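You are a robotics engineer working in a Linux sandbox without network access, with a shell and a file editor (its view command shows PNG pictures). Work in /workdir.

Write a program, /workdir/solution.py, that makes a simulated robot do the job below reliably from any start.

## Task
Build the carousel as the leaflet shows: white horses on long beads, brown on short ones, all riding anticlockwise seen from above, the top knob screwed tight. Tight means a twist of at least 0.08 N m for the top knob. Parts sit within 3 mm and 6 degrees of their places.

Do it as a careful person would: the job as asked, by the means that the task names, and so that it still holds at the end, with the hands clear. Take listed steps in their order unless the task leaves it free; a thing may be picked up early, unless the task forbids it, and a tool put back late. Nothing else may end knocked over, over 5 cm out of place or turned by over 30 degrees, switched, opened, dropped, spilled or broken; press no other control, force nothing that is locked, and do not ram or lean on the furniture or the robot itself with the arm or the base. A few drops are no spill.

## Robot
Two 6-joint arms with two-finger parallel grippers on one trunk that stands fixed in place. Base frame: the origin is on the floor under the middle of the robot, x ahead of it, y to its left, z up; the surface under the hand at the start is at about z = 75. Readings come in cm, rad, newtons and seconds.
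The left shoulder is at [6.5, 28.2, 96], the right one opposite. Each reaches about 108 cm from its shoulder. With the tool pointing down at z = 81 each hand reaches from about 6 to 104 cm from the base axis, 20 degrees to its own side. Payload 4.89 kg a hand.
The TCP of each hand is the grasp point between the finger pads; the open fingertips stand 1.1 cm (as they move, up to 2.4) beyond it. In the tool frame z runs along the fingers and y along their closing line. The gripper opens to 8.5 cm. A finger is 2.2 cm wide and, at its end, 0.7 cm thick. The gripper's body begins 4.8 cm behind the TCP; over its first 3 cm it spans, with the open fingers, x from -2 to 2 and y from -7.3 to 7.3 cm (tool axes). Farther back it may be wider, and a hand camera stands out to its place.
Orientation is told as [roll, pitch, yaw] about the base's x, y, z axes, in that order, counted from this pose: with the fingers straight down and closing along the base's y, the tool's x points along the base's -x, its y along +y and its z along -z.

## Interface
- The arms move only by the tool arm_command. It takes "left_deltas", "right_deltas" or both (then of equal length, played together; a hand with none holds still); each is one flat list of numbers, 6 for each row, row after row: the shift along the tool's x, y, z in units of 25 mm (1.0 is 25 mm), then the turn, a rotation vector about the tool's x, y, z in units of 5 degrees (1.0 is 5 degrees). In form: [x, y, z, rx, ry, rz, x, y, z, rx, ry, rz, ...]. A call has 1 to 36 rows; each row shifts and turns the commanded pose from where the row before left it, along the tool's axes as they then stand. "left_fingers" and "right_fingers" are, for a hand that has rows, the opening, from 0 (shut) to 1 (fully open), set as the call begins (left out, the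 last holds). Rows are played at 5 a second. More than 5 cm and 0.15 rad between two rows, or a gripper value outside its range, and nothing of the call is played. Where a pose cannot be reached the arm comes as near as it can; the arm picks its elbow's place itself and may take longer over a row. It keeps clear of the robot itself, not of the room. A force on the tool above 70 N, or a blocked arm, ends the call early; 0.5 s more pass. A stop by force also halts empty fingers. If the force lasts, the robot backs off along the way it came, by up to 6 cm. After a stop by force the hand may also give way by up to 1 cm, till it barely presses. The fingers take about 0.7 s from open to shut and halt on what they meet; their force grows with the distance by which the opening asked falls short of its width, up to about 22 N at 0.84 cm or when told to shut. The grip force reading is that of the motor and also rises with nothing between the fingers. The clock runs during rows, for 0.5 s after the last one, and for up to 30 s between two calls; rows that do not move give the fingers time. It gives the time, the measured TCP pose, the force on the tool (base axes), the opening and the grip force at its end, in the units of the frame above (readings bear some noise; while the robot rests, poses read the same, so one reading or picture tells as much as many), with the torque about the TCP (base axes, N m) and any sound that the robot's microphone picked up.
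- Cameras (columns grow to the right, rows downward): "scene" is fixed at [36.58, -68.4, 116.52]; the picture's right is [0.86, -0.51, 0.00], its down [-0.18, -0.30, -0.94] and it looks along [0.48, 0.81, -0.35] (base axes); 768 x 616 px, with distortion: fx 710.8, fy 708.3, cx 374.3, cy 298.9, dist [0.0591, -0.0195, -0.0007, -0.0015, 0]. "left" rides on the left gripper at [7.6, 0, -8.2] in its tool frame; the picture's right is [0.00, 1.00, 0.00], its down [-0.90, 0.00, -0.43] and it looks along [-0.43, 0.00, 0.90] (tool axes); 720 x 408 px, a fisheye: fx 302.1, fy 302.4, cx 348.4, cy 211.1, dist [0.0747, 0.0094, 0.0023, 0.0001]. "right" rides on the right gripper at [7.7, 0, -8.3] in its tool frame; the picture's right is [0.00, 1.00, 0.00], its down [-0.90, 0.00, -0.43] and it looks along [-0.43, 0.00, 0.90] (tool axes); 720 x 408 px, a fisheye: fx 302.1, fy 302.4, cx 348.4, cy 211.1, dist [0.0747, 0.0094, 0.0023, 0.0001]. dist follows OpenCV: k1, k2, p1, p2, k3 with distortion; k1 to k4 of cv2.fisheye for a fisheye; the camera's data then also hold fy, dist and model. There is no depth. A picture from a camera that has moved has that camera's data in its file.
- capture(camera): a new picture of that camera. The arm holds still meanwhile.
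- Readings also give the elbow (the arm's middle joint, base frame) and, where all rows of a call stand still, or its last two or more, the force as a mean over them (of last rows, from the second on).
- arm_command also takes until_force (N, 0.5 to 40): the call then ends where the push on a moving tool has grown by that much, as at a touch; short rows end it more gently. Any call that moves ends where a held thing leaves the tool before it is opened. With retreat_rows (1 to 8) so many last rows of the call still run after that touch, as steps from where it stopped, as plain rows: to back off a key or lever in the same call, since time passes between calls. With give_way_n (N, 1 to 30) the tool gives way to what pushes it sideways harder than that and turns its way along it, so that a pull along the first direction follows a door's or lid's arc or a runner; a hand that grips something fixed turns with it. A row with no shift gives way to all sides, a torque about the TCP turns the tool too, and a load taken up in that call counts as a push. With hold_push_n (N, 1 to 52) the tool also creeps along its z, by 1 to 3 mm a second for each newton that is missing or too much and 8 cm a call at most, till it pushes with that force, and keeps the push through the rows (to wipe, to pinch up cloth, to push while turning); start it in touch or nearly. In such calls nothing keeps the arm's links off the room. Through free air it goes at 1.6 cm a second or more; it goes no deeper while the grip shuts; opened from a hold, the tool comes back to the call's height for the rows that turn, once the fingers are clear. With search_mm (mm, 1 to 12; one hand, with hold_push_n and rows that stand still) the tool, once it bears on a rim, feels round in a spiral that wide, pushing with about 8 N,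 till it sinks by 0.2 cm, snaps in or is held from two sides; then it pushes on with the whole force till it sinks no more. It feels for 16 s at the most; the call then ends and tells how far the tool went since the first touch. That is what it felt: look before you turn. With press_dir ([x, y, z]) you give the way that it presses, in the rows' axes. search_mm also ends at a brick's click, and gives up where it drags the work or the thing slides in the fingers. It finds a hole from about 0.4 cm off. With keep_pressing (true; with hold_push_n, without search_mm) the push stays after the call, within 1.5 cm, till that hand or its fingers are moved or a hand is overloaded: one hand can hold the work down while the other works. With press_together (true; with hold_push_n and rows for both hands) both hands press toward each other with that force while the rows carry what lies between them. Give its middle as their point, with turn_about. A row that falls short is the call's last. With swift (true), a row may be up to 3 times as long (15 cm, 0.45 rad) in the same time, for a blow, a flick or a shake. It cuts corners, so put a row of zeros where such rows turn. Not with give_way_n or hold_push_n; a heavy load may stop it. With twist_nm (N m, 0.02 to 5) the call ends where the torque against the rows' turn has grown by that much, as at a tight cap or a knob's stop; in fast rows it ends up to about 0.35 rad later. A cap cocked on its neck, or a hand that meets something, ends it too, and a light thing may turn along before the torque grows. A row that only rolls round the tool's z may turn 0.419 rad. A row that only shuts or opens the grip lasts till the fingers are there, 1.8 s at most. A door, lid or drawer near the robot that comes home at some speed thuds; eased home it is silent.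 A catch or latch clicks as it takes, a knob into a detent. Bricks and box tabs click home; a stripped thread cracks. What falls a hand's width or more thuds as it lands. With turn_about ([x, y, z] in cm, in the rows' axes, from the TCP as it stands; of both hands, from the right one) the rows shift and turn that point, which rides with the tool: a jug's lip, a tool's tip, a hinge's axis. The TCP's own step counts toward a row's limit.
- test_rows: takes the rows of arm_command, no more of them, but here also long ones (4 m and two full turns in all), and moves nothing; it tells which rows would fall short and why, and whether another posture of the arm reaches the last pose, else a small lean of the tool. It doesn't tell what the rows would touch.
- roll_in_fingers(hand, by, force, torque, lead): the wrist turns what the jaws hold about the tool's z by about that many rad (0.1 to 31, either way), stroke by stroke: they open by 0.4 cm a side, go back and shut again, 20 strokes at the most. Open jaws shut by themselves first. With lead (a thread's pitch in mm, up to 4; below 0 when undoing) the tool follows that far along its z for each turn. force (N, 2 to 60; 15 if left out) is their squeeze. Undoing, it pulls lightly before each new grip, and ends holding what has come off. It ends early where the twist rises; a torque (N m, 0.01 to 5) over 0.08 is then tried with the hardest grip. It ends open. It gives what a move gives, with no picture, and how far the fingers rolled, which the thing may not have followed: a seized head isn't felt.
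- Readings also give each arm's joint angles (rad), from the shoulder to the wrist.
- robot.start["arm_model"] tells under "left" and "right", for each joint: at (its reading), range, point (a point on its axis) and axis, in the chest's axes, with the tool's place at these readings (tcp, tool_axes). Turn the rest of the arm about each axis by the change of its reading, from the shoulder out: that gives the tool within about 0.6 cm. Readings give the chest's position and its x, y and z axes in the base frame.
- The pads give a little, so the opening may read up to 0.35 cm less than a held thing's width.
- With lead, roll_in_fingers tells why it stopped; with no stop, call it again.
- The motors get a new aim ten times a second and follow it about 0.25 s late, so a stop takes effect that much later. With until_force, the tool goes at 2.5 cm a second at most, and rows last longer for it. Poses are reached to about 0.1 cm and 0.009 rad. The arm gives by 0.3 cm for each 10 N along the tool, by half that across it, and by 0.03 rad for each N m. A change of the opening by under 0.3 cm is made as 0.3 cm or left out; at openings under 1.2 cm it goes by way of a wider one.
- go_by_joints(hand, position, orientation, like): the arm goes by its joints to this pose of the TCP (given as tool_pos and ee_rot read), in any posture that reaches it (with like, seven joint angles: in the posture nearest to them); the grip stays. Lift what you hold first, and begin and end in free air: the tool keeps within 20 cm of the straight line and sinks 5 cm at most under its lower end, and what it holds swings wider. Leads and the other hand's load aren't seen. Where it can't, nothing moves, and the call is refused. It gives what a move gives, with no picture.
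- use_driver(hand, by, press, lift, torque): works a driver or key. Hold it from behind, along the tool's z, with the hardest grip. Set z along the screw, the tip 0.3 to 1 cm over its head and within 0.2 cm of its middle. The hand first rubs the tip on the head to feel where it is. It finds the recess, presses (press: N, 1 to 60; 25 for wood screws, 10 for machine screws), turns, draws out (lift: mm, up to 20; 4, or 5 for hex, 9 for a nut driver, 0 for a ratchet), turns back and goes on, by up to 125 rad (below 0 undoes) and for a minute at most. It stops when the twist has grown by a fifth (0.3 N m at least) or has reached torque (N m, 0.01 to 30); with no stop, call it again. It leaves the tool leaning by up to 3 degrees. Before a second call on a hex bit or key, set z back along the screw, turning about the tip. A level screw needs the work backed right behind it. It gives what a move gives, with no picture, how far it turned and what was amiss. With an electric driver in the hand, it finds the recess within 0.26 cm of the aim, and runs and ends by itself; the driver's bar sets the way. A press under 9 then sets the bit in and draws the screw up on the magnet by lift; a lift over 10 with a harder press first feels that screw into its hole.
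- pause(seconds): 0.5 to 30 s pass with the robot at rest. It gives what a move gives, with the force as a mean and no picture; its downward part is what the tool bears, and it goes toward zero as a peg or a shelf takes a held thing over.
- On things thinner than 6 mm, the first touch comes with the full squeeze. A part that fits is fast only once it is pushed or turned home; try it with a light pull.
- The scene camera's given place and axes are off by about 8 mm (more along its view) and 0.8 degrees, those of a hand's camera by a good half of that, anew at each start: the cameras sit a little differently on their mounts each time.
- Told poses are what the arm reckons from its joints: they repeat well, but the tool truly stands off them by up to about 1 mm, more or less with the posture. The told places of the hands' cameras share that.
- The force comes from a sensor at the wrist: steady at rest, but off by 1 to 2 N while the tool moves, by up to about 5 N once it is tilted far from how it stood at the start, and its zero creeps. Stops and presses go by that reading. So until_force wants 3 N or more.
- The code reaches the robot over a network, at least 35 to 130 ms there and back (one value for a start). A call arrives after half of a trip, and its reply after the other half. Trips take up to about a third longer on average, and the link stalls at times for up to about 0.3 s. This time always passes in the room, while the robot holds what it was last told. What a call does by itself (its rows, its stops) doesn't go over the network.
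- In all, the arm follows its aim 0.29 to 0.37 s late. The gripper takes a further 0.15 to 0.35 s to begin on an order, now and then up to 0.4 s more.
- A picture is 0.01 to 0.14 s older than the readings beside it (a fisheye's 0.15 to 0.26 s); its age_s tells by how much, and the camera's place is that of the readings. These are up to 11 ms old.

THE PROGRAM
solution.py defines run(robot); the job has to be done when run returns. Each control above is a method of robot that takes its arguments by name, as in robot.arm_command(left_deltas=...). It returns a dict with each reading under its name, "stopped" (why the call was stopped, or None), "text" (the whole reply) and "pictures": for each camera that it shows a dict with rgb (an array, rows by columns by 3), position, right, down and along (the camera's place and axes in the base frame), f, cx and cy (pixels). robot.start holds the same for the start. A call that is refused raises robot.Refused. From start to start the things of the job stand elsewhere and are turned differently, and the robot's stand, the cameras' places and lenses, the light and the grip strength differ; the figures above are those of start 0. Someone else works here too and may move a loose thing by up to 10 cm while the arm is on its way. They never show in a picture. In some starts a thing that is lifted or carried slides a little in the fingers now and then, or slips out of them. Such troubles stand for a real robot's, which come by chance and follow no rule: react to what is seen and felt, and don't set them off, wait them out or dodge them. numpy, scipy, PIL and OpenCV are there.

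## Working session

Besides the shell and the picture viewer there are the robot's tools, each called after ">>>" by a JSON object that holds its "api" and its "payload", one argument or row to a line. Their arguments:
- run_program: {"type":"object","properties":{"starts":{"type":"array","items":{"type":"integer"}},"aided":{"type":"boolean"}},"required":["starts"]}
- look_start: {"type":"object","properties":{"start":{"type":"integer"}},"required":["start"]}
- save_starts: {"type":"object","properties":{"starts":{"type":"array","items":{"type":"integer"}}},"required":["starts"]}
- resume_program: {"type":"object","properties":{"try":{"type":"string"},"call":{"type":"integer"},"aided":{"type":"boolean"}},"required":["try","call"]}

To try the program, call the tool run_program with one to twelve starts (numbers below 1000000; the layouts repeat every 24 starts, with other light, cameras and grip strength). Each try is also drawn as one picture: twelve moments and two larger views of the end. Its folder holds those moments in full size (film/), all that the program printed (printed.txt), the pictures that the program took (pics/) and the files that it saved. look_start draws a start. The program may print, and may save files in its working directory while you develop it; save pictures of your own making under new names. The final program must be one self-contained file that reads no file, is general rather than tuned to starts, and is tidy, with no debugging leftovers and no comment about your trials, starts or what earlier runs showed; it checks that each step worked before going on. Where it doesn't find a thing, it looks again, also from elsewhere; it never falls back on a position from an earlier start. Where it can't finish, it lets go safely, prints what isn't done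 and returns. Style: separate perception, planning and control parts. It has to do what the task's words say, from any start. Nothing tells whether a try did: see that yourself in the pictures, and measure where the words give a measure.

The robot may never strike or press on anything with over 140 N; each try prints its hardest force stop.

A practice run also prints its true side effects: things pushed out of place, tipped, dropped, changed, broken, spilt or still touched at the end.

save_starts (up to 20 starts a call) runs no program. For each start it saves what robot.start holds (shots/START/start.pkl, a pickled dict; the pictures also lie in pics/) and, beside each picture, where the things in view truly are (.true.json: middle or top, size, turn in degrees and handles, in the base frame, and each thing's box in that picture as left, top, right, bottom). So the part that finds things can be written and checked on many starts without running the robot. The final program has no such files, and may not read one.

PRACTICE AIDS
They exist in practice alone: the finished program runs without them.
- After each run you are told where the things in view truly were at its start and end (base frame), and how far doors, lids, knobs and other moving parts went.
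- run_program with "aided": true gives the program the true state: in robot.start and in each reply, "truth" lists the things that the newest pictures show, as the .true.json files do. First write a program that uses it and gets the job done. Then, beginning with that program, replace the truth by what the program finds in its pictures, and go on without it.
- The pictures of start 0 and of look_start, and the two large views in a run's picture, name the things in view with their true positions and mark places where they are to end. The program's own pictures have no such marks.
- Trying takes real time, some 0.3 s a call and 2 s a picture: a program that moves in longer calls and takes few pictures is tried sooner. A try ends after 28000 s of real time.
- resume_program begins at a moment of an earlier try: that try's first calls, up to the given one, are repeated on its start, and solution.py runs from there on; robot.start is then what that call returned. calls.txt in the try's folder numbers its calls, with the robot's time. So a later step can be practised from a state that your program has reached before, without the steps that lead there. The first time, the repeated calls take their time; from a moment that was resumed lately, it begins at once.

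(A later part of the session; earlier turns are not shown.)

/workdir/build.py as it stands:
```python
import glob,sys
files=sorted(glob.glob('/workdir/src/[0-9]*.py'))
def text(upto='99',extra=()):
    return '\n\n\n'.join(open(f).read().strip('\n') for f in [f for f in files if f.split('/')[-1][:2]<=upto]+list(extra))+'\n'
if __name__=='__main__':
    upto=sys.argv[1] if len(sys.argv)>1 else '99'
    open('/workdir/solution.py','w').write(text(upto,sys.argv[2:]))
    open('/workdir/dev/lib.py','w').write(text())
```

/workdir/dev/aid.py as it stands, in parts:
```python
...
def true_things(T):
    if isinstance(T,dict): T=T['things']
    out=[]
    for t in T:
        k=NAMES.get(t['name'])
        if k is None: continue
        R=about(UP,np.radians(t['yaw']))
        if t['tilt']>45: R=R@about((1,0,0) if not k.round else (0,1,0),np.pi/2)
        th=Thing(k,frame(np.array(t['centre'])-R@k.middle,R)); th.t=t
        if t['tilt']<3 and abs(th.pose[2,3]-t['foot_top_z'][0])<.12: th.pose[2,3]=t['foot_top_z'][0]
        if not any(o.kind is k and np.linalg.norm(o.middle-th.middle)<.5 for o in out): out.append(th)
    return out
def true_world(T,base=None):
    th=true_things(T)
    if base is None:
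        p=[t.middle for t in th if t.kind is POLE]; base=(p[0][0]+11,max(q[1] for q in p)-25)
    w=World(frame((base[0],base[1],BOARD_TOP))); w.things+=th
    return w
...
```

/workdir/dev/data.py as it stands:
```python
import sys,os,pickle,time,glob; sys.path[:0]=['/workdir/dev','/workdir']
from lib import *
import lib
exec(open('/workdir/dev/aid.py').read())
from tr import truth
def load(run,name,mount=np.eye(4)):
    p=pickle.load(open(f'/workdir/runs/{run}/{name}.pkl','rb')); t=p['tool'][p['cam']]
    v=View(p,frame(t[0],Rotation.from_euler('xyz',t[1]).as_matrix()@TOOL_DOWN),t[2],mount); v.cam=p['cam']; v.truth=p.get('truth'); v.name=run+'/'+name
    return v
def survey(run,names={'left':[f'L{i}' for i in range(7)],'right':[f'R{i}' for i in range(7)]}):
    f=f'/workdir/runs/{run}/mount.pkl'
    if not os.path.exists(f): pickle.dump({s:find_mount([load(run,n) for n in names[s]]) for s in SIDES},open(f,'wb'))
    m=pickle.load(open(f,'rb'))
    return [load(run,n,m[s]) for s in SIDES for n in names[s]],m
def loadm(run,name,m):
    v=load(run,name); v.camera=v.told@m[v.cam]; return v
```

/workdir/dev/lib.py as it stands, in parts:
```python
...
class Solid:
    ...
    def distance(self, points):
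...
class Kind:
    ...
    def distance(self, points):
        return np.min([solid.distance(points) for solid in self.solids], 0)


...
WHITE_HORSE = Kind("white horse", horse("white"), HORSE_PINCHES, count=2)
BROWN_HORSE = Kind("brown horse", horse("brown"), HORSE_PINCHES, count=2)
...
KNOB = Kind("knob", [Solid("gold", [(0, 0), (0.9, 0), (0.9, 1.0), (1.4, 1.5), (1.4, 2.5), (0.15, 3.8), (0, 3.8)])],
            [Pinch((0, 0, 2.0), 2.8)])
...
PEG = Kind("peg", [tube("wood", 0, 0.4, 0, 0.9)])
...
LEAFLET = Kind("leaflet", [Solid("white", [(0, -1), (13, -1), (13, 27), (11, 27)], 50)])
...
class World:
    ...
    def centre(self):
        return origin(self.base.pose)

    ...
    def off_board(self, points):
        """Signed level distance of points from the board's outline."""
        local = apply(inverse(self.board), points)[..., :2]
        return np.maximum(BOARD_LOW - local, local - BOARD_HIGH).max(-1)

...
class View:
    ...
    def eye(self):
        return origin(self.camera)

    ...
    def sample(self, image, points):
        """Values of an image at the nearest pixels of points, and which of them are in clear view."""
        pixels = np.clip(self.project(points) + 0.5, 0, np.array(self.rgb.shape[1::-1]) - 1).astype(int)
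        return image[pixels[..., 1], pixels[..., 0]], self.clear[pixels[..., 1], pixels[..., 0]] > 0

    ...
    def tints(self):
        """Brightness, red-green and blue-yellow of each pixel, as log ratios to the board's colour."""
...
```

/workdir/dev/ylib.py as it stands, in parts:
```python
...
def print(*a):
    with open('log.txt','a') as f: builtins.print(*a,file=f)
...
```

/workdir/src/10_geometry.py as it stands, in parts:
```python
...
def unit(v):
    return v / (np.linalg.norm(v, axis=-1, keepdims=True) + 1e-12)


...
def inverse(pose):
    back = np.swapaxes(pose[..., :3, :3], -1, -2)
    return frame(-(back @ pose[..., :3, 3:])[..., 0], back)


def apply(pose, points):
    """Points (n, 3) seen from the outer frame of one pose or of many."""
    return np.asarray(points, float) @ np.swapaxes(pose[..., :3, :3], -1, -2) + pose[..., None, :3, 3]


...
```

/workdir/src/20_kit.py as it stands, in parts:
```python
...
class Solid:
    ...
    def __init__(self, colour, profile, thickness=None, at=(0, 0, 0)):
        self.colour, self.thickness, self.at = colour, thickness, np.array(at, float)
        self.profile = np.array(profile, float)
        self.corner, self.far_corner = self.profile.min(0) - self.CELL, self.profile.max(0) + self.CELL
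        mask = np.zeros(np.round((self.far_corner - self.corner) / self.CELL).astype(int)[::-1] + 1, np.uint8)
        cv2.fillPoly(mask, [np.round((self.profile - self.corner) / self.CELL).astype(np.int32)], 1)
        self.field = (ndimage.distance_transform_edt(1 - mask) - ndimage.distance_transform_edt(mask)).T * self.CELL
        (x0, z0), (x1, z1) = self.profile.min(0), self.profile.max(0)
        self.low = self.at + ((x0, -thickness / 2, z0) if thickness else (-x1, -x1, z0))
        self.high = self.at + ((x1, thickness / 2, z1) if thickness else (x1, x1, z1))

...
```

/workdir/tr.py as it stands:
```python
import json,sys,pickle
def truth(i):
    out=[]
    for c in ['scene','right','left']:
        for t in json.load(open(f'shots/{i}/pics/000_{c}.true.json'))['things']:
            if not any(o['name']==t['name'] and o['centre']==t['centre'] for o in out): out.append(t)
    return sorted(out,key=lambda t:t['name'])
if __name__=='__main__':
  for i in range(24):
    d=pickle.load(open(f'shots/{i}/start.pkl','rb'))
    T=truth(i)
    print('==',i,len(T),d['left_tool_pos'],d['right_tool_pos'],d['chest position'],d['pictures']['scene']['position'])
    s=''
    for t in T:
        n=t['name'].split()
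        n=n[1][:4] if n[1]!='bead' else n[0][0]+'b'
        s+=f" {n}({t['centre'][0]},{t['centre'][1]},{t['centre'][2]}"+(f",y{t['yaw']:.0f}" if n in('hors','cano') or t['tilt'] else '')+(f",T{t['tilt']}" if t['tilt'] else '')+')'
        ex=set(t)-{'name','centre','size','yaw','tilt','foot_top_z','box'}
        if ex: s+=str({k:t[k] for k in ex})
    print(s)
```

View /workdir/v/a.png

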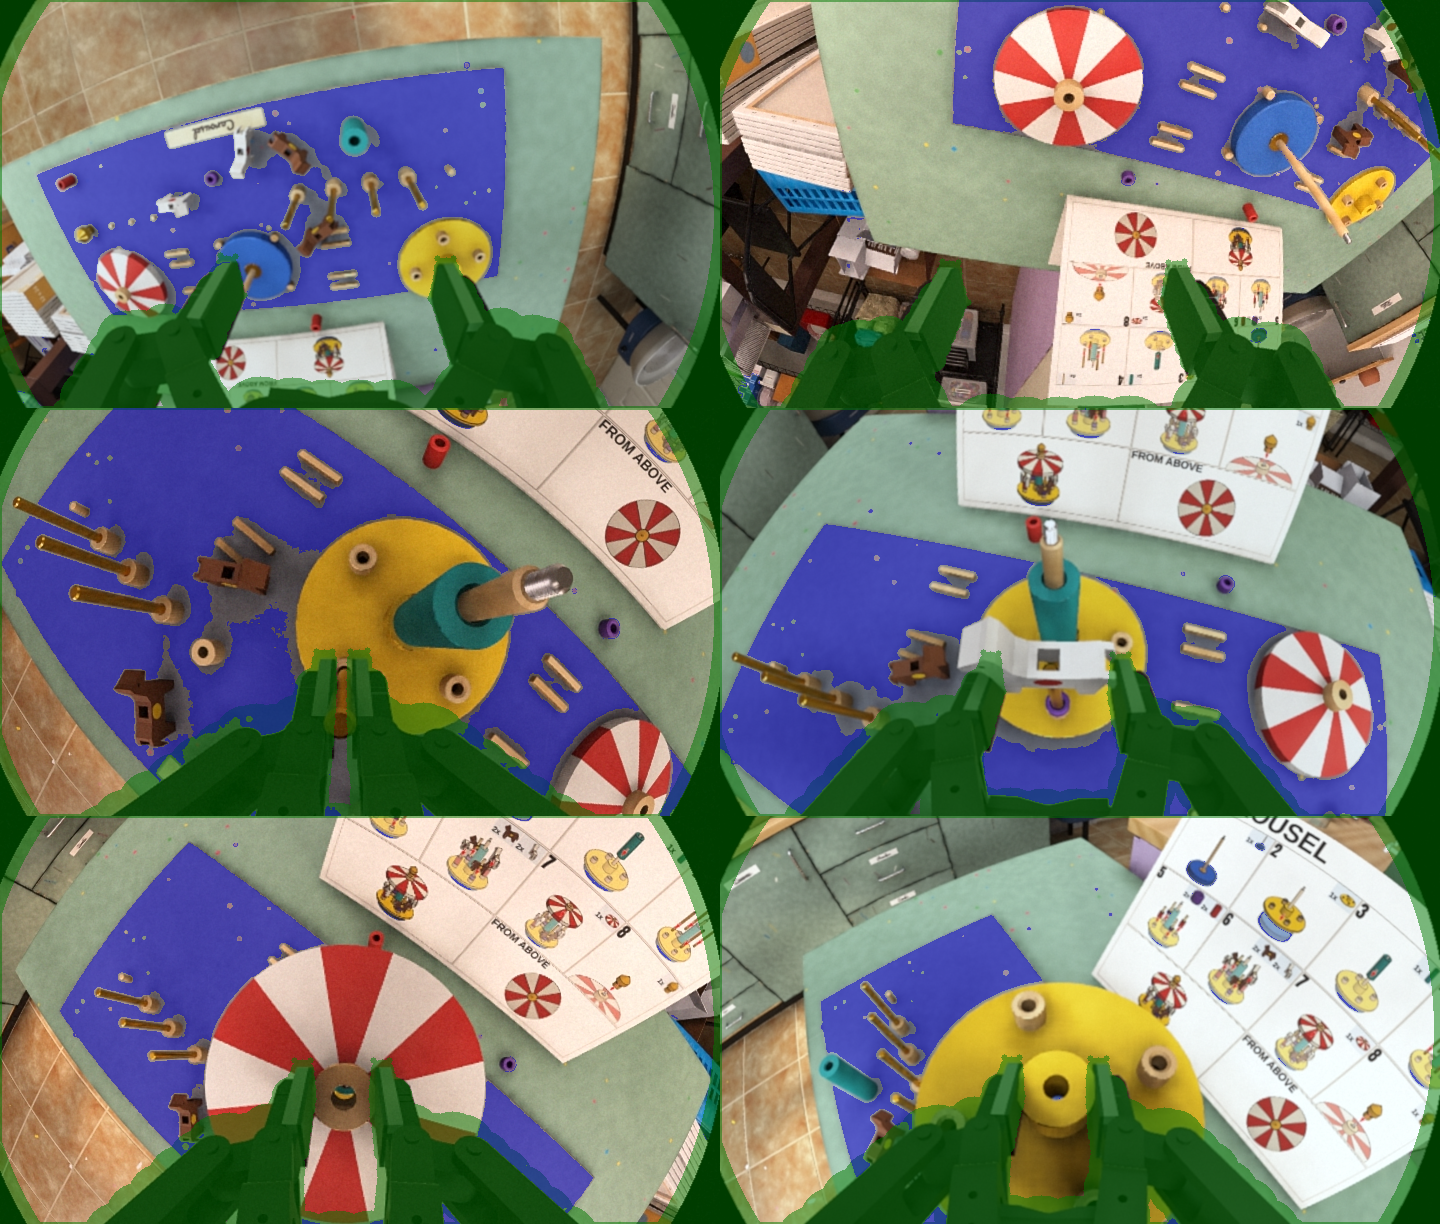

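```bash
cd /workdir && cat >> dev/data.py <<'EOF'
def full_truth(s,V):
    w=true_world(truth(s%24))
    for t in w.things:
        if t.kind is WHITE_HORSE:
            vals=[v.sample(v.tints[...,0],apply(t.pose,[(1.7,0,3.2),(-1.6,0,2.8)])) for v in V]
            if np.median(np.concatenate([a[b] for a,b in vals]))<0: t.kind=BROWN_HORSE
    return w
def labelled(v,w,n=400,rng=np.random.default_rng(0)):
    """ray-cast labels for random pixels near things"""
    out=[]
    for t in w.things:
        if t.kind in (LEAFLET,PEG) or (t.loose and not t.upright) or getattr(t,'t',{}).get('tilt',0)>4: continue
        pts=apply(t.pose,rng.uniform(t.kind.low-1,t.kind.high+1,(n,3)))
        val,ok=v.sample(v.tints,pts); pts=pts[ok]; val=val[ok]
        if len(pts)<10: continue
        d=unit(pts-v.eye); ts=np.arange(2,np.linalg.norm(pts-v.eye,axis=1).max()+6,.12); P=v.eye+d[:,None]*ts[:,None]
        first=np.full(len(pts),1e9); lab=np.array(['?']*len(pts),'U8'); close=np.zeros(len(pts),int); deep=np.zeros(len(pts),bool)
        for o in w.things:
            m=np.linalg.norm(P-o.middle,axis=2)<o.kind.radius+.5
            if not m.any(): continue
            L=apply(inverse(o.pose),P[m]); cols={}
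            for s in o.kind.solids:
                D=np.full(m.shape,9.); D[m]=s.distance(L); cols[s.colour]=np.minimum(cols.get(s.colour,9),D)
            for c,D in cols.items():
                close+=D.min(1)<(.3 if o.upright and o.kind is not LEAFLET else 2.5); hit=np.where((D<0).any(1),(D<0).argmax(1),1e9); b=hit<first
                first[b]=hit[b]; lab[b]=(c if o.kind not in(KNOB,) else 'knob') if o.upright and o.kind is not LEAFLET else '?'; deep[b]=D.min(1)[b]<-.17
        g=v.eye+d*((75.5-v.eye[2])/d[:,2])[:,None]; off=w.off_board(g); loc=g-w.centre
        lab[(close==0)&(off<-.7)]='board'; lab[(close==0)&(off>.9)&(g[:,0]>w.centre[0]-26)&(d[:,2]<0)]='table'
        lab[(lab=='board')&(loc[:,0]<-20.5)&(abs(loc[:,1])<8)]='label'
        k=(lab!='?')&(deep|(close==0))
        out+=list(zip(lab[k],val[k]))
    return out
EOF
cat > dev/col1.py <<'EOF'
from data import *
rows=[]
for s in (0,7,11,14,20,22):
    V,m=survey(f'004_start{s}'); w=full_truth(s,V)
    for i,v in enumerate(V):
        if i%7 in(0,1,3,6): rows+=[(l,x,s*2+i//7) for l,x in labelled(v,w,200)]
pickle.dump(rows,open('/workdir/dev/col1.pkl','wb'))
EOF
cd dev; time python col1.py; cat > col2.py <<'EOF'
import pickle,numpy as np,cv2,sys
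rows=pickle.load(open(sys.argv[1],'rb'))
L=np.array([r[0] for r in rows]);X=np.array([r[1] for r in rows])
C=dict(board=(128,128,128),table=(80,200,80),label=(200,255,255),blue=(255,80,0),wood=(120,180,230),yellow=(0,255,255),teal=(160,160,0),gold=(0,140,200),knob=(0,100,100),red=(0,0,255),purple=(200,0,160),white=(255,255,255),brown=(30,60,130),striped=(180,150,255),steel=(255,200,200))
ims=[np.zeros((800,800,3),np.uint8) for _ in range(2)]
idx=np.concatenate([np.random.permutation(np.nonzero(L==c)[0])[:1500] for c in C]); np.random.shuffle(idx)
for i in idx:
    b,rg,by=X[i]
    cv2.circle(ims[0],(int(400+rg*250),int(300-by*250)),1,C[L[i]],-1); cv2.circle(ims[1],(int(500+by*250),int(300-b*300)),1,C[L[i]],-1)
for j,c in enumerate(C):
    cv2.putText(ims[0],c,(5,15+15*j),0,.5,C[c]); x=X[L==c]
    if len(x): print(c,len(x),np.round(np.percentile(x,[5,50,95],axis=0).T,2).tolist())
cv2.imwrite('/workdir/v/a.png',np.hstack(ims))
EOF
python col2.py col1.pkl
```

```text
Traceback (most recent call last):
  File "/workdir/dev/col1.py", line 4, in <module>
    V,m=survey(f'004_start{s}'); w=full_truth(s,V)
                                   ~~~~~~~~~~^^^^^
  File "/workdir/dev/data.py", line 18, in full_truth
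    w=true_world(truth(s%24))
                 ~~~~~^^^^^^
  File "/workdir/tr.py", line 5, in truth
    for t in json.load(open(f'shots/{i}/pics/000_{c}.true.json'))['things']:
                       ~~~~^^^^^^^^^^^^^^^^^^^^^^^^^^^^^^^^^^^^^
FileNotFoundError: [Errno 2] No such file or directory: 'shots/0/pics/000_scene.true.json'

real	0m0.738s
user	0m0.853s
sys	0m0.080s
Traceback (most recent call last):
  File "/workdir/dev/col2.py", line 2, in <module>
    rows=pickle.load(open(sys.argv[1],'rb'))
                     ~~~~^^^^^^^^^^^^^^^^^^
FileNotFoundError: [Errno 2] No such file or directory: 'col1.pkl'
```

View /workdir/v/a.png

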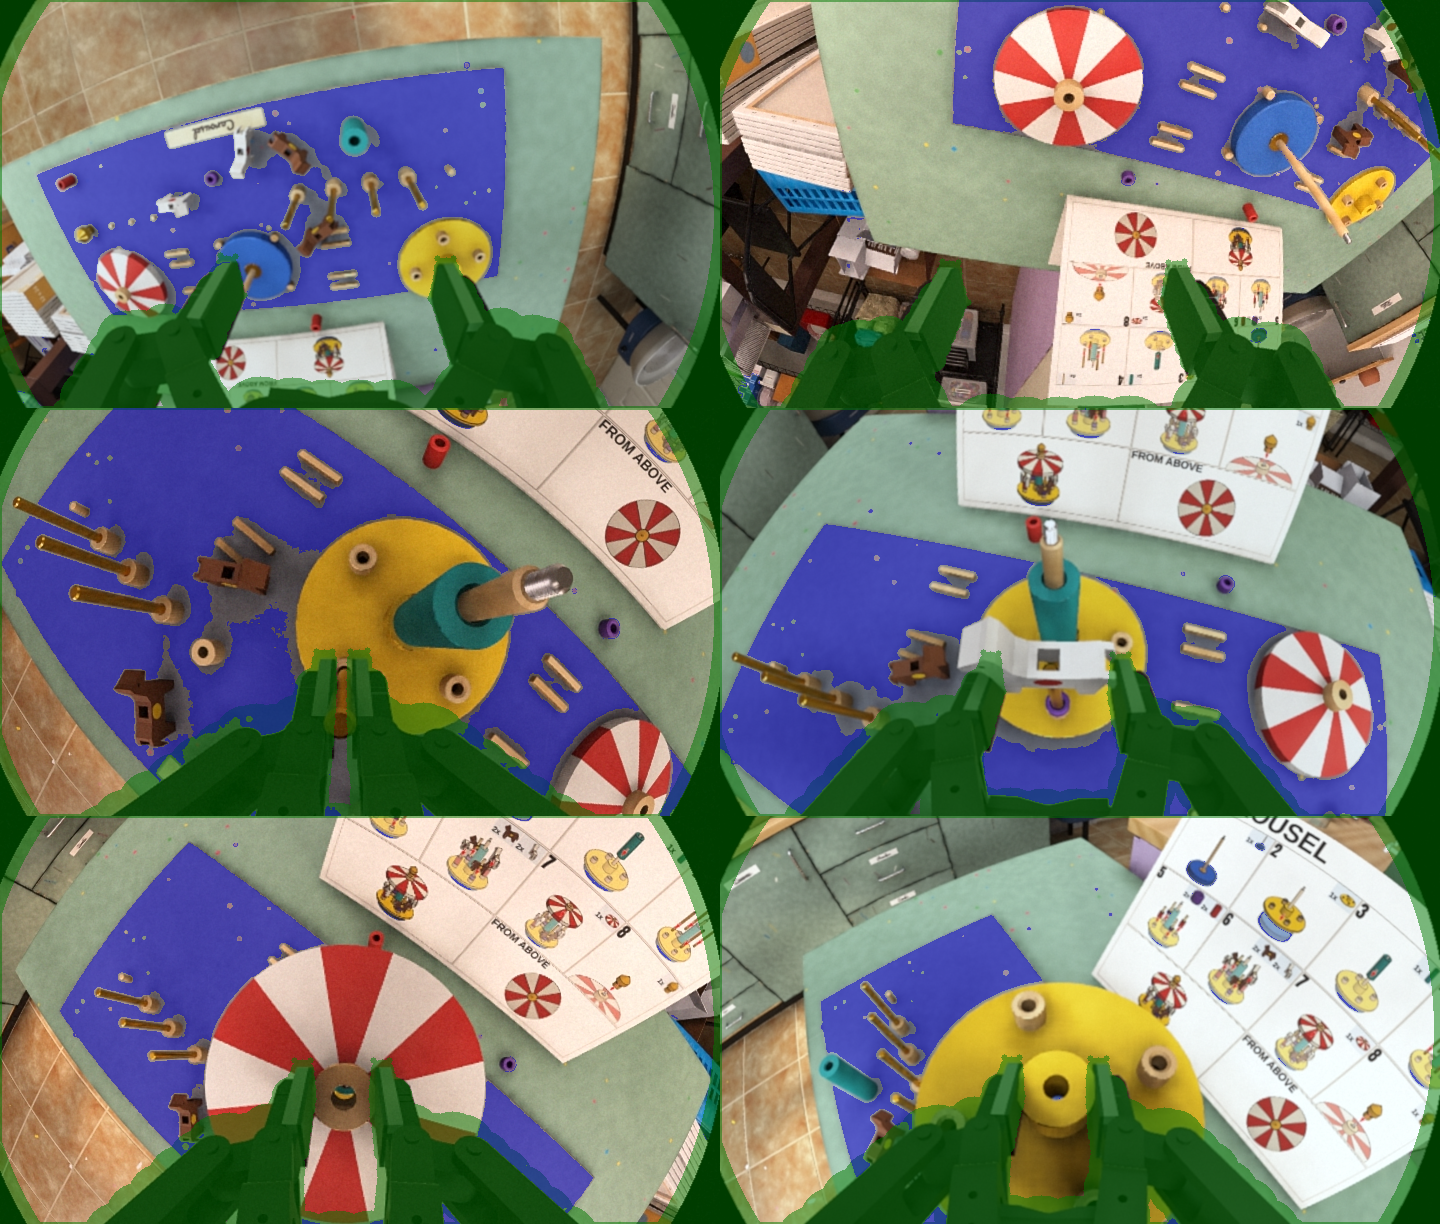

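```bash
cd /workdir; sed -i "s#open(f'shots/#open(f'/workdir/shots/#g" tr.py; sed -i "s/R=about(UP,np.radians(t\['yaw'\]))/R=about(UP,np.radians(t['yaw']+45.*(k is DECK)))/" dev/aid.py; cd dev; time python col1.py && python col2.py col1.pkl
```

```text
Traceback (most recent call last):
  File "/workdir/dev/col1.py", line 6, in <module>
    if i%7 in(0,1,3,6): rows+=[(l,x,s*2+i//7) for l,x in labelled(v,w,200)]
                                                         ~~~~~~~~^^^^^^^^^
  File "/workdir/dev/data.py", line 39, in labelled
    D=np.full(m.shape,9.); D[m]=s.distance(L); cols[s.colour]=np.minimum(cols.get(s.colour,9),D)
                                ~~~~~~~~~~^^^
  File "/workdir/dev/lib.py", line 241, in distance
    depth = self.field[cell[..., 0], cell[..., 1]]
            ~~~~~~~~~~^^^^^^^^^^^^^^^^^^^^^^^^^^^^
IndexError: index 95 is out of bounds for axis 0 with size 95

real	0m1.382s
user	0m1.383s
sys	0m0.174s
```

```bash
cd /workdir; sed -i 's/mask = np.zeros(np.round((self.far_corner - self.corner) \/ self.CELL).astype(int)\[::-1\] + 1, np.uint8)/mask = np.zeros(((self.far_corner - self.corner) \/ self.CELL).astype(int)[::-1] + 2, np.uint8)/' src/20_kit.py; python build.py; cd dev; time python col1.py && python col2.py col1.pkl
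```

```text
board 68272 [[-0.36, -0.08, 0.07], [-0.01, 0.0, 0.06], [-0.1, 0.0, 0.02]]
table 4181 [[-0.24, 0.02, 0.2], [-0.16, -0.13, 0.05], [-0.17, -0.15, -0.11]]
label 336 [[-0.12, 0.27, 0.44], [-0.0, 0.06, 0.09], [-0.3, -0.22, 0.0]]
blue 11083 [[-0.98, -0.32, -0.21], [-0.52, -0.45, 0.02], [0.04, 0.7, 0.77]]
wood 17757 [[-0.62, -0.13, 0.19], [0.05, 0.19, 0.27], [-0.64, -0.43, -0.09]]
yellow 4062 [[-0.44, -0.13, -0.01], [0.14, 0.21, 0.26], [-1.68, -1.43, -0.97]]
teal 3357 [[-1.06, -0.6, -0.18], [-1.14, -0.98, -0.43], [0.15, 0.41, 0.49]]
gold 8545 [[-0.89, -0.66, -0.08], [0.11, 0.28, 0.37], [-1.28, -0.89, -0.25]]
knob 1432 [[-1.0, -0.52, 0.13], [0.09, 0.27, 0.43], [-1.52, -1.1, -0.28]]
red 2960 [[-1.28, -0.8, -0.27], [0.26, 1.04, 1.25], [-0.8, -0.66, -0.18]]
purple 2505 [[-1.12, -0.55, -0.15], [0.04, 0.36, 0.51], [-0.0, 0.35, 0.51]]
white 4024 [[-0.37, 0.24, 0.48], [0.02, 0.05, 0.13], [-0.2, -0.14, -0.09]]
brown 3812 [[-1.33, -0.8, -0.39], [0.23, 0.42, 0.5], [-0.79, -0.55, -0.28]]
striped 3287 [[-0.5, 0.17, 0.53], [0.03, 0.29, 1.11], [-0.72, -0.27, -0.11]]
real	1m54.514s
user	2m0.982s
sys	0m0.539s
```

View /workdir/v/a.png

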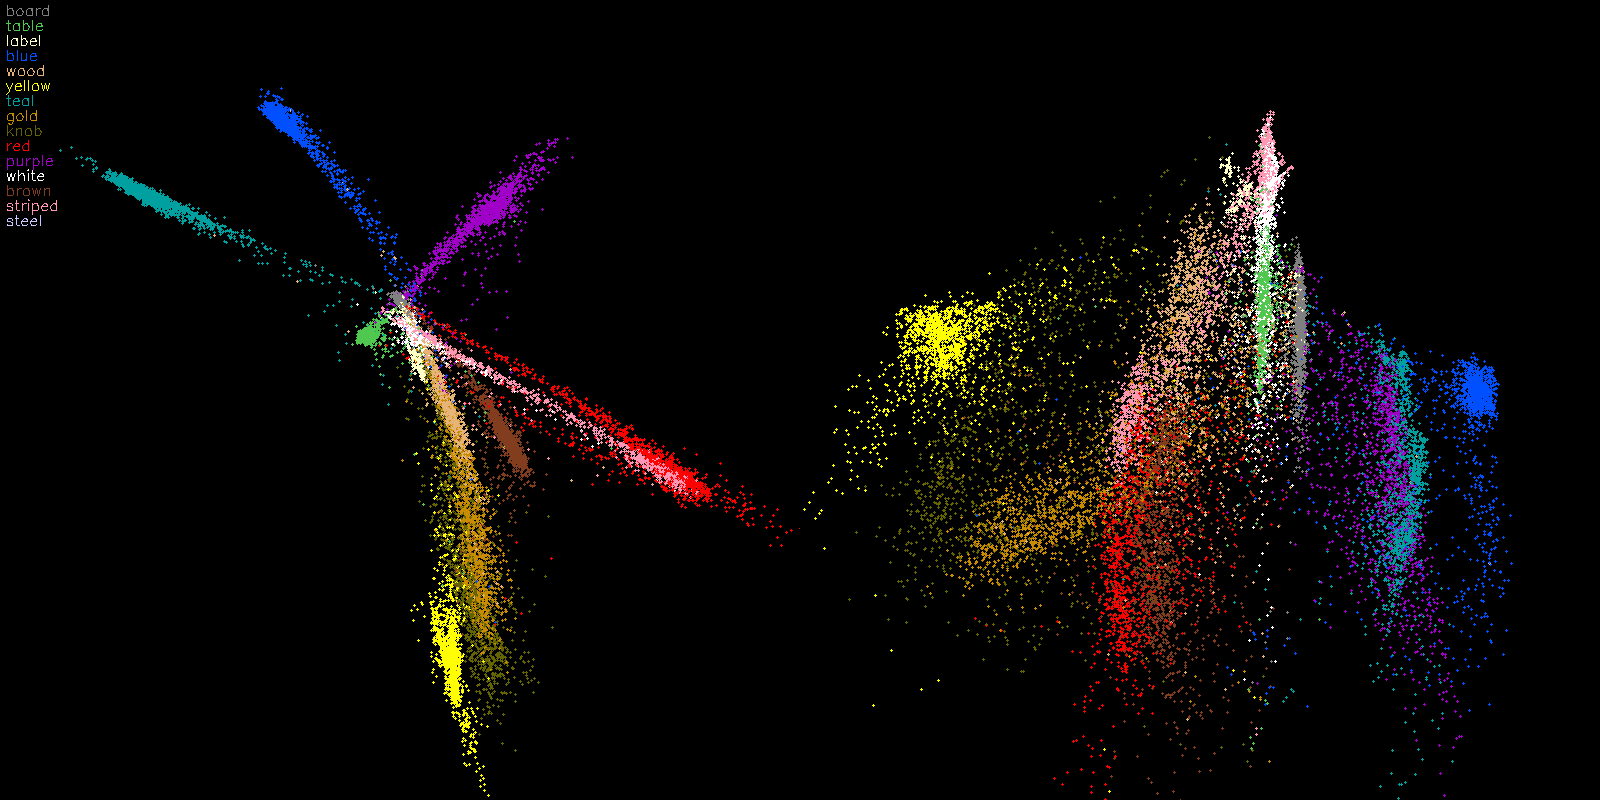

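```bash
cd /workdir && ls && wc -l src/*.py dev/*.py && cat src/00_head.py src/10_geometry.py
```

```text
build.py
dev
pics
runs
shots
solution.py
src
start0
tr.py
v
    11 src/00_head.py
   194 src/10_geometry.py
   178 src/20_kit.py
   112 src/30_camera.py
   191 src/50_planning.py
    50 src/60_control.py
    55 dev/aid.py
    14 dev/c0.py
    53 dev/c1.py
     7 dev/col1.py
    13 dev/col2.py
    11 dev/crop.py
    48 dev/data.py
    26 dev/e1.py
    13 dev/e2.py
    33 dev/e3.py
    15 dev/e4.py
     7 dev/e5.py
    49 dev/e5lib.py
    17 dev/e6.py
    23 dev/e7.py
    20 dev/e8.py
    19 dev/e9.py
    23 dev/fake.py
    17 dev/k0.py
   746 dev/lib.py
    11 dev/m1.py
     9 dev/m2.py
    29 dev/meas.py
     8 dev/mont.py
    10 dev/t1.py
    12 dev/t2.py
    71 dev/xlib.py
    82 dev/ylib.py
  2177 total
"""Build the toy carousel with two arms and their hand cameras. Lengths are in cm, angles in rad."""

import functools
import itertools
from dataclasses import dataclass, field

import cv2
import numpy as np
from scipy import ndimage
from scipy.optimize import least_squares
from scipy.spatial.transform import Rotation
# =============================================================================
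# GEOMETRY: frames, the kinematics of the arms and the shape of the gripper
# =============================================================================

UP = np.array([0.0, 0.0, 1.0])
SIDES = {"left": 1, "right": -1}
TOOL_DOWN = np.diag([-1.0, 1.0, -1.0])

SHOULDER = np.array([6.0, 42.0, 96.0])
UPPER_ARM, FOREARM, WRIST_SIDE, WRIST_LINK, TOOL_LENGTH = 42.5, 39.2, 13.4, 10.0, 24.2
JOINT_LOW = np.array([-2.9, -1.6, 0.3, -1.1, 0.35, -3.02])
JOINT_HIGH = np.array([2.9, 1.9, 2.7, 4.7, 2.8, 3.02])
FULL_OPENING, PAD_HALF = 8.5, 1.1


def unit(v):
    return v / (np.linalg.norm(v, axis=-1, keepdims=True) + 1e-12)


def wrap(angle, period=2 * np.pi):
    return (angle + period / 2) % period - period / 2


def frame(position=(0.0, 0.0, 0.0), rotation=np.eye(3)):
    """Homogeneous transforms; leading axes of the arguments broadcast."""
    position, rotation = np.asarray(position, float), np.asarray(rotation, float)
    out = np.zeros(np.broadcast_shapes(position.shape[:-1], rotation.shape[:-2]) + (4, 4))
    out[..., :3, :3], out[..., :3, 3], out[..., 3, 3] = rotation, position, 1.0
    return out


def origin(pose):
    return pose[..., :3, 3]


def axis(pose, index):
    return pose[..., :3, index]


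def inverse(pose):
    back = np.swapaxes(pose[..., :3, :3], -1, -2)
    return frame(-(back @ pose[..., :3, 3:])[..., 0], back)


def apply(pose, points):
    """Points (n, 3) seen from the outer frame of one pose or of many."""
    return np.asarray(points, float) @ np.swapaxes(pose[..., :3, :3], -1, -2) + pose[..., None, :3, 3]


def shifted(pose, offset):
    return frame(origin(pose) + offset, pose[..., :3, :3])


def rotation_of(vector):
    vector = np.array(vector, float)
    return Rotation.from_rotvec(vector.reshape(-1, 3)).as_matrix().reshape(vector.shape + (3,))


def rotation_vector(rotation):
    return Rotation.from_matrix(rotation.reshape(-1, 3, 3)).as_rotvec().reshape(rotation.shape[:-1])


def about(direction, angle):
    return rotation_of(np.multiply.outer(angle, np.asarray(direction, float)))


def turned(pose, centre, rotation):
    """The pose after a rotation, given in base axes, about a point."""
    return frame(centre - rotation @ centre, rotation) @ pose


def swing_between(a, b):
    """The least rotation that takes direction a to direction b."""
    normal = np.cross(a, b)
    return rotation_of(unit(normal) * np.arctan2(np.linalg.norm(normal), a @ b))


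def bearing(vector):
    return np.arctan2(vector[..., 1], vector[..., 0])


def angle_between(a, b):
    return np.arccos(np.clip((unit(a) * unit(b)).sum(-1), -1.0, 1.0))


def tool_rotation(azimuth, tilt):
    """Fingers closing level, camera toward the azimuth; a positive tilt points the fingers that way."""
    return about(UP, azimuth) @ about((0, -1, 0), tilt) @ about(UP, np.pi) @ TOOL_DOWN


def arm_plane(side, first_joint):
    heading = -SIDES[side] * first_joint
    cos, sin, zero = np.cos(heading), np.sin(heading), np.zeros_like(heading)
    return np.stack([cos, sin, zero], -1), np.stack([-sin, cos, zero], -1) * SIDES[side]


def joints_for(side, tool):
    """Joint angles (elbow up) for tool poses, and how far they stay inside their ranges."""
    sign = SIDES[side]
    along = axis(tool, 2)
    wrist = origin(tool) - TOOL_LENGTH * along - SHOULDER * (1, sign, 1)
    offset = np.arcsin(np.minimum(1.0, WRIST_SIDE / np.linalg.norm(wrist[..., :2], axis=-1)))
    q1 = -sign * bearing(wrist) - offset
    ahead, outward = arm_plane(side, q1)
    pitch = np.arctan2(-(along * ahead).sum(-1), -along[..., 2])
    reach = (wrist * ahead).sum(-1) - WRIST_LINK * np.cos(pitch)
    height = wrist[..., 2] + WRIST_LINK * np.sin(pitch)
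    bend = (reach ** 2 + height ** 2 - UPPER_ARM ** 2 - FOREARM ** 2) / (2 * UPPER_ARM * FOREARM)
    q3 = np.arccos(np.clip(bend, -1.0, 1.0))
    q2 = np.arctan2(reach, height) - np.arctan2(FOREARM * np.sin(q3), UPPER_ARM + FOREARM * np.cos(q3))
    q5 = np.pi / 2 + np.arcsin(np.clip((along * outward).sum(-1), -1.0, 1.0))
    unrolled = np.sin(pitch)[..., None] * UP - np.cos(pitch)[..., None] * ahead
    q6 = -sign * np.arctan2((axis(tool, 0) * np.cross(along, unrolled)).sum(-1), (axis(tool, 0) * unrolled).sum(-1))
    joints = np.stack([q1, q2, q3, q2 + q3 - pitch, q5, q6], -1)
    return joints, np.minimum(joints - JOINT_LOW, JOINT_HIGH - joints).min(-1)


def arm_chain(side, joints):
    """Tool poses for joint angles, and the links as (start, end, radius)."""
    q1, q2, q3, q4, q5, q6 = (joints[..., i:i + 1] for i in range(6))
    ahead, outward = arm_plane(side, q1[..., 0])
    shoulder = SHOULDER * (1, SIDES[side], 1) + 0 * ahead
    elbow = shoulder + UPPER_ARM * (np.sin(q2) * ahead + np.cos(q2) * UP)
    forearm_end = elbow + FOREARM * (np.sin(q2 + q3) * ahead + np.cos(q2 + q3) * UP)
    pitch = q2 + q3 - q4
    link = np.cos(pitch) * ahead - np.sin(pitch) * UP
    along = -(np.sin(pitch) * ahead + np.cos(pitch) * UP) * np.sin(q5) - outward * np.cos(q5)
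    across = -link * np.cos(q6) + SIDES[side] * np.cross(along, link) * np.sin(q6)
    knee = forearm_end - WRIST_SIDE * outward
    wrist = knee + WRIST_LINK * link
    tool = frame(wrist + TOOL_LENGTH * along, np.stack([across, np.cross(along, across), along], -1))
    links = [(elbow - 13.8 * outward, elbow, 5.5), (elbow, forearm_end, 4.0),
             (forearm_end + 2 * outward, knee, 4.0), (knee - link, wrist + link, 4.0)]
    return tool, links


def straight(start, goal, step=4.0, turn=0.12):
    """Evenly spaced poses on the straight way from start (left out) to goal."""
    shift = origin(goal) - origin(start)
    spin = rotation_vector(goal[:3, :3] @ start[:3, :3].T)
    count = max(1, int(np.ceil(max(np.linalg.norm(shift) / step, np.linalg.norm(spin) / turn))))
    share = np.arange(1, count + 1)[:, None] / count
    return frame(origin(start) + share * shift, rotation_of(share * spin) @ start[:3, :3])


def circling(start, centre, angle, turn=0.06):
    """Poses that carry start round the vertical through centre."""
    count = max(1, int(np.ceil(abs(angle) / turn)))
    return turned(start, centre, about(UP, angle * np.arange(1, count + 1) / count))


def swinging(side, start, goal, step=4.0, turn=0.135):
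    """Poses from start (left out) to goal with all joints moving evenly."""
    first, last = joints_for(side, start)[0], joints_for(side, goal)[0]
    fine = arm_chain(side, np.linspace(first, last, 41))[0]
    shifts = np.linalg.norm(np.diff(origin(fine), axis=0), axis=1)
    spins = np.linalg.norm(rotation_vector((inverse(fine[:-1]) @ fine[1:])[:, :3, :3]), axis=1)
    count = max(1, int(np.ceil(40 * max(shifts.max() / step, spins.max() / turn))))
    return arm_chain(side, np.linspace(first, last, count + 1)[1:])[0]


def fingertip(opening):
    """How far the fingertips stand beyond the TCP."""
    return np.sqrt(5.71 ** 2 - (opening / 2 - 0.49) ** 2) - 3.2


def balls_along(start, end, radius, margin, half_width=0.0):
    """Balls (x, y, z, radius + margin) that fill a bar of the tool, which may be wide along x."""
    start, end = np.array(start, float), np.array(end, float)
    line = np.linspace(start, end, 2 + int(np.linalg.norm(end - start) / (0.45 + 0.6 * radius)))
    spread = max(0.0, half_width - radius)
    across = np.linspace(-spread, spread, 1 + int(np.ceil(2 * spread / (0.5 + 0.6 * radius))))
    return [(x + dx, y, z, radius + margin) for x, y, z in line for dx in across]


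def gripper_balls(opening):
    half, tip = opening / 2, fingertip(opening)
    pin = (0, np.interp(opening, (2, 5), (5.9, 6.3)), np.interp(opening, (2, 5, 8.5), (-6.4, -7.2, -8.4)))
    finger = [(x, half + y, tip, 0.1) for x in (-PAD_HALF, PAD_HALF) for y in (0, 0.7)]
    finger += balls_along((0, half + 0.35, tip - 0.35), (0, half + 0.35, tip - 3.4), 0.35, 0.1, PAD_HALF)
    finger += balls_along((0, half + 0.7, tip - 1.2), (0, half + 0.7, tip - 3.6), 0.6, 0.15)
    finger += balls_along((0, half + 0.9, tip - 4.45), (0, half + 2.3, tip - 4.45), 0.75, 0.2, 1.35)
    finger += balls_along((0, 1.27, -7.7), (0, half + 0.8, tip - 4.6), 0.6, 0.2, 1.95)
    finger += balls_along((0, half + 2.5, tip - 4.8), pin, 0.7, 0.25, 1.5)
    finger += balls_along(pin, (0, 3.5, -9.5), 1.3, 0.3)
    body = balls_along((0, -1.6, -5.6), (0, 1.6, -5.6), 0.8, 0.2, 1.6)
    body += balls_along((0, -2.4, -8.2), (0, 2.4, -8.2), 2.0, 0.3)
    body += balls_along((0, 0, -11.5), (0, 0, -24), 3.95, 0.4)
    body += balls_along((-4.3, 0, -9.3), (-4.3, 0, -10.8), 2.0, 0.3)
    body += balls_along((3.7, 0, -12), (7, 0, -10.5), 0.7, 0.2)
    body += balls_along((8.1, -0.7, -9.7), (8.1, 0.7, -9.7), 1.5, 0.3)
    body += [(x, y, z, 0.35) for x, z in ((8.8, -8.15), (6.2, -9.2), (7.6, -11.3), (9.9, -10.2)) for y in (-1.4, 0, 1.4)]
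    finger = np.array(finger)
    return np.vstack([finger, finger * (1, -1, 1, 1), body])
```

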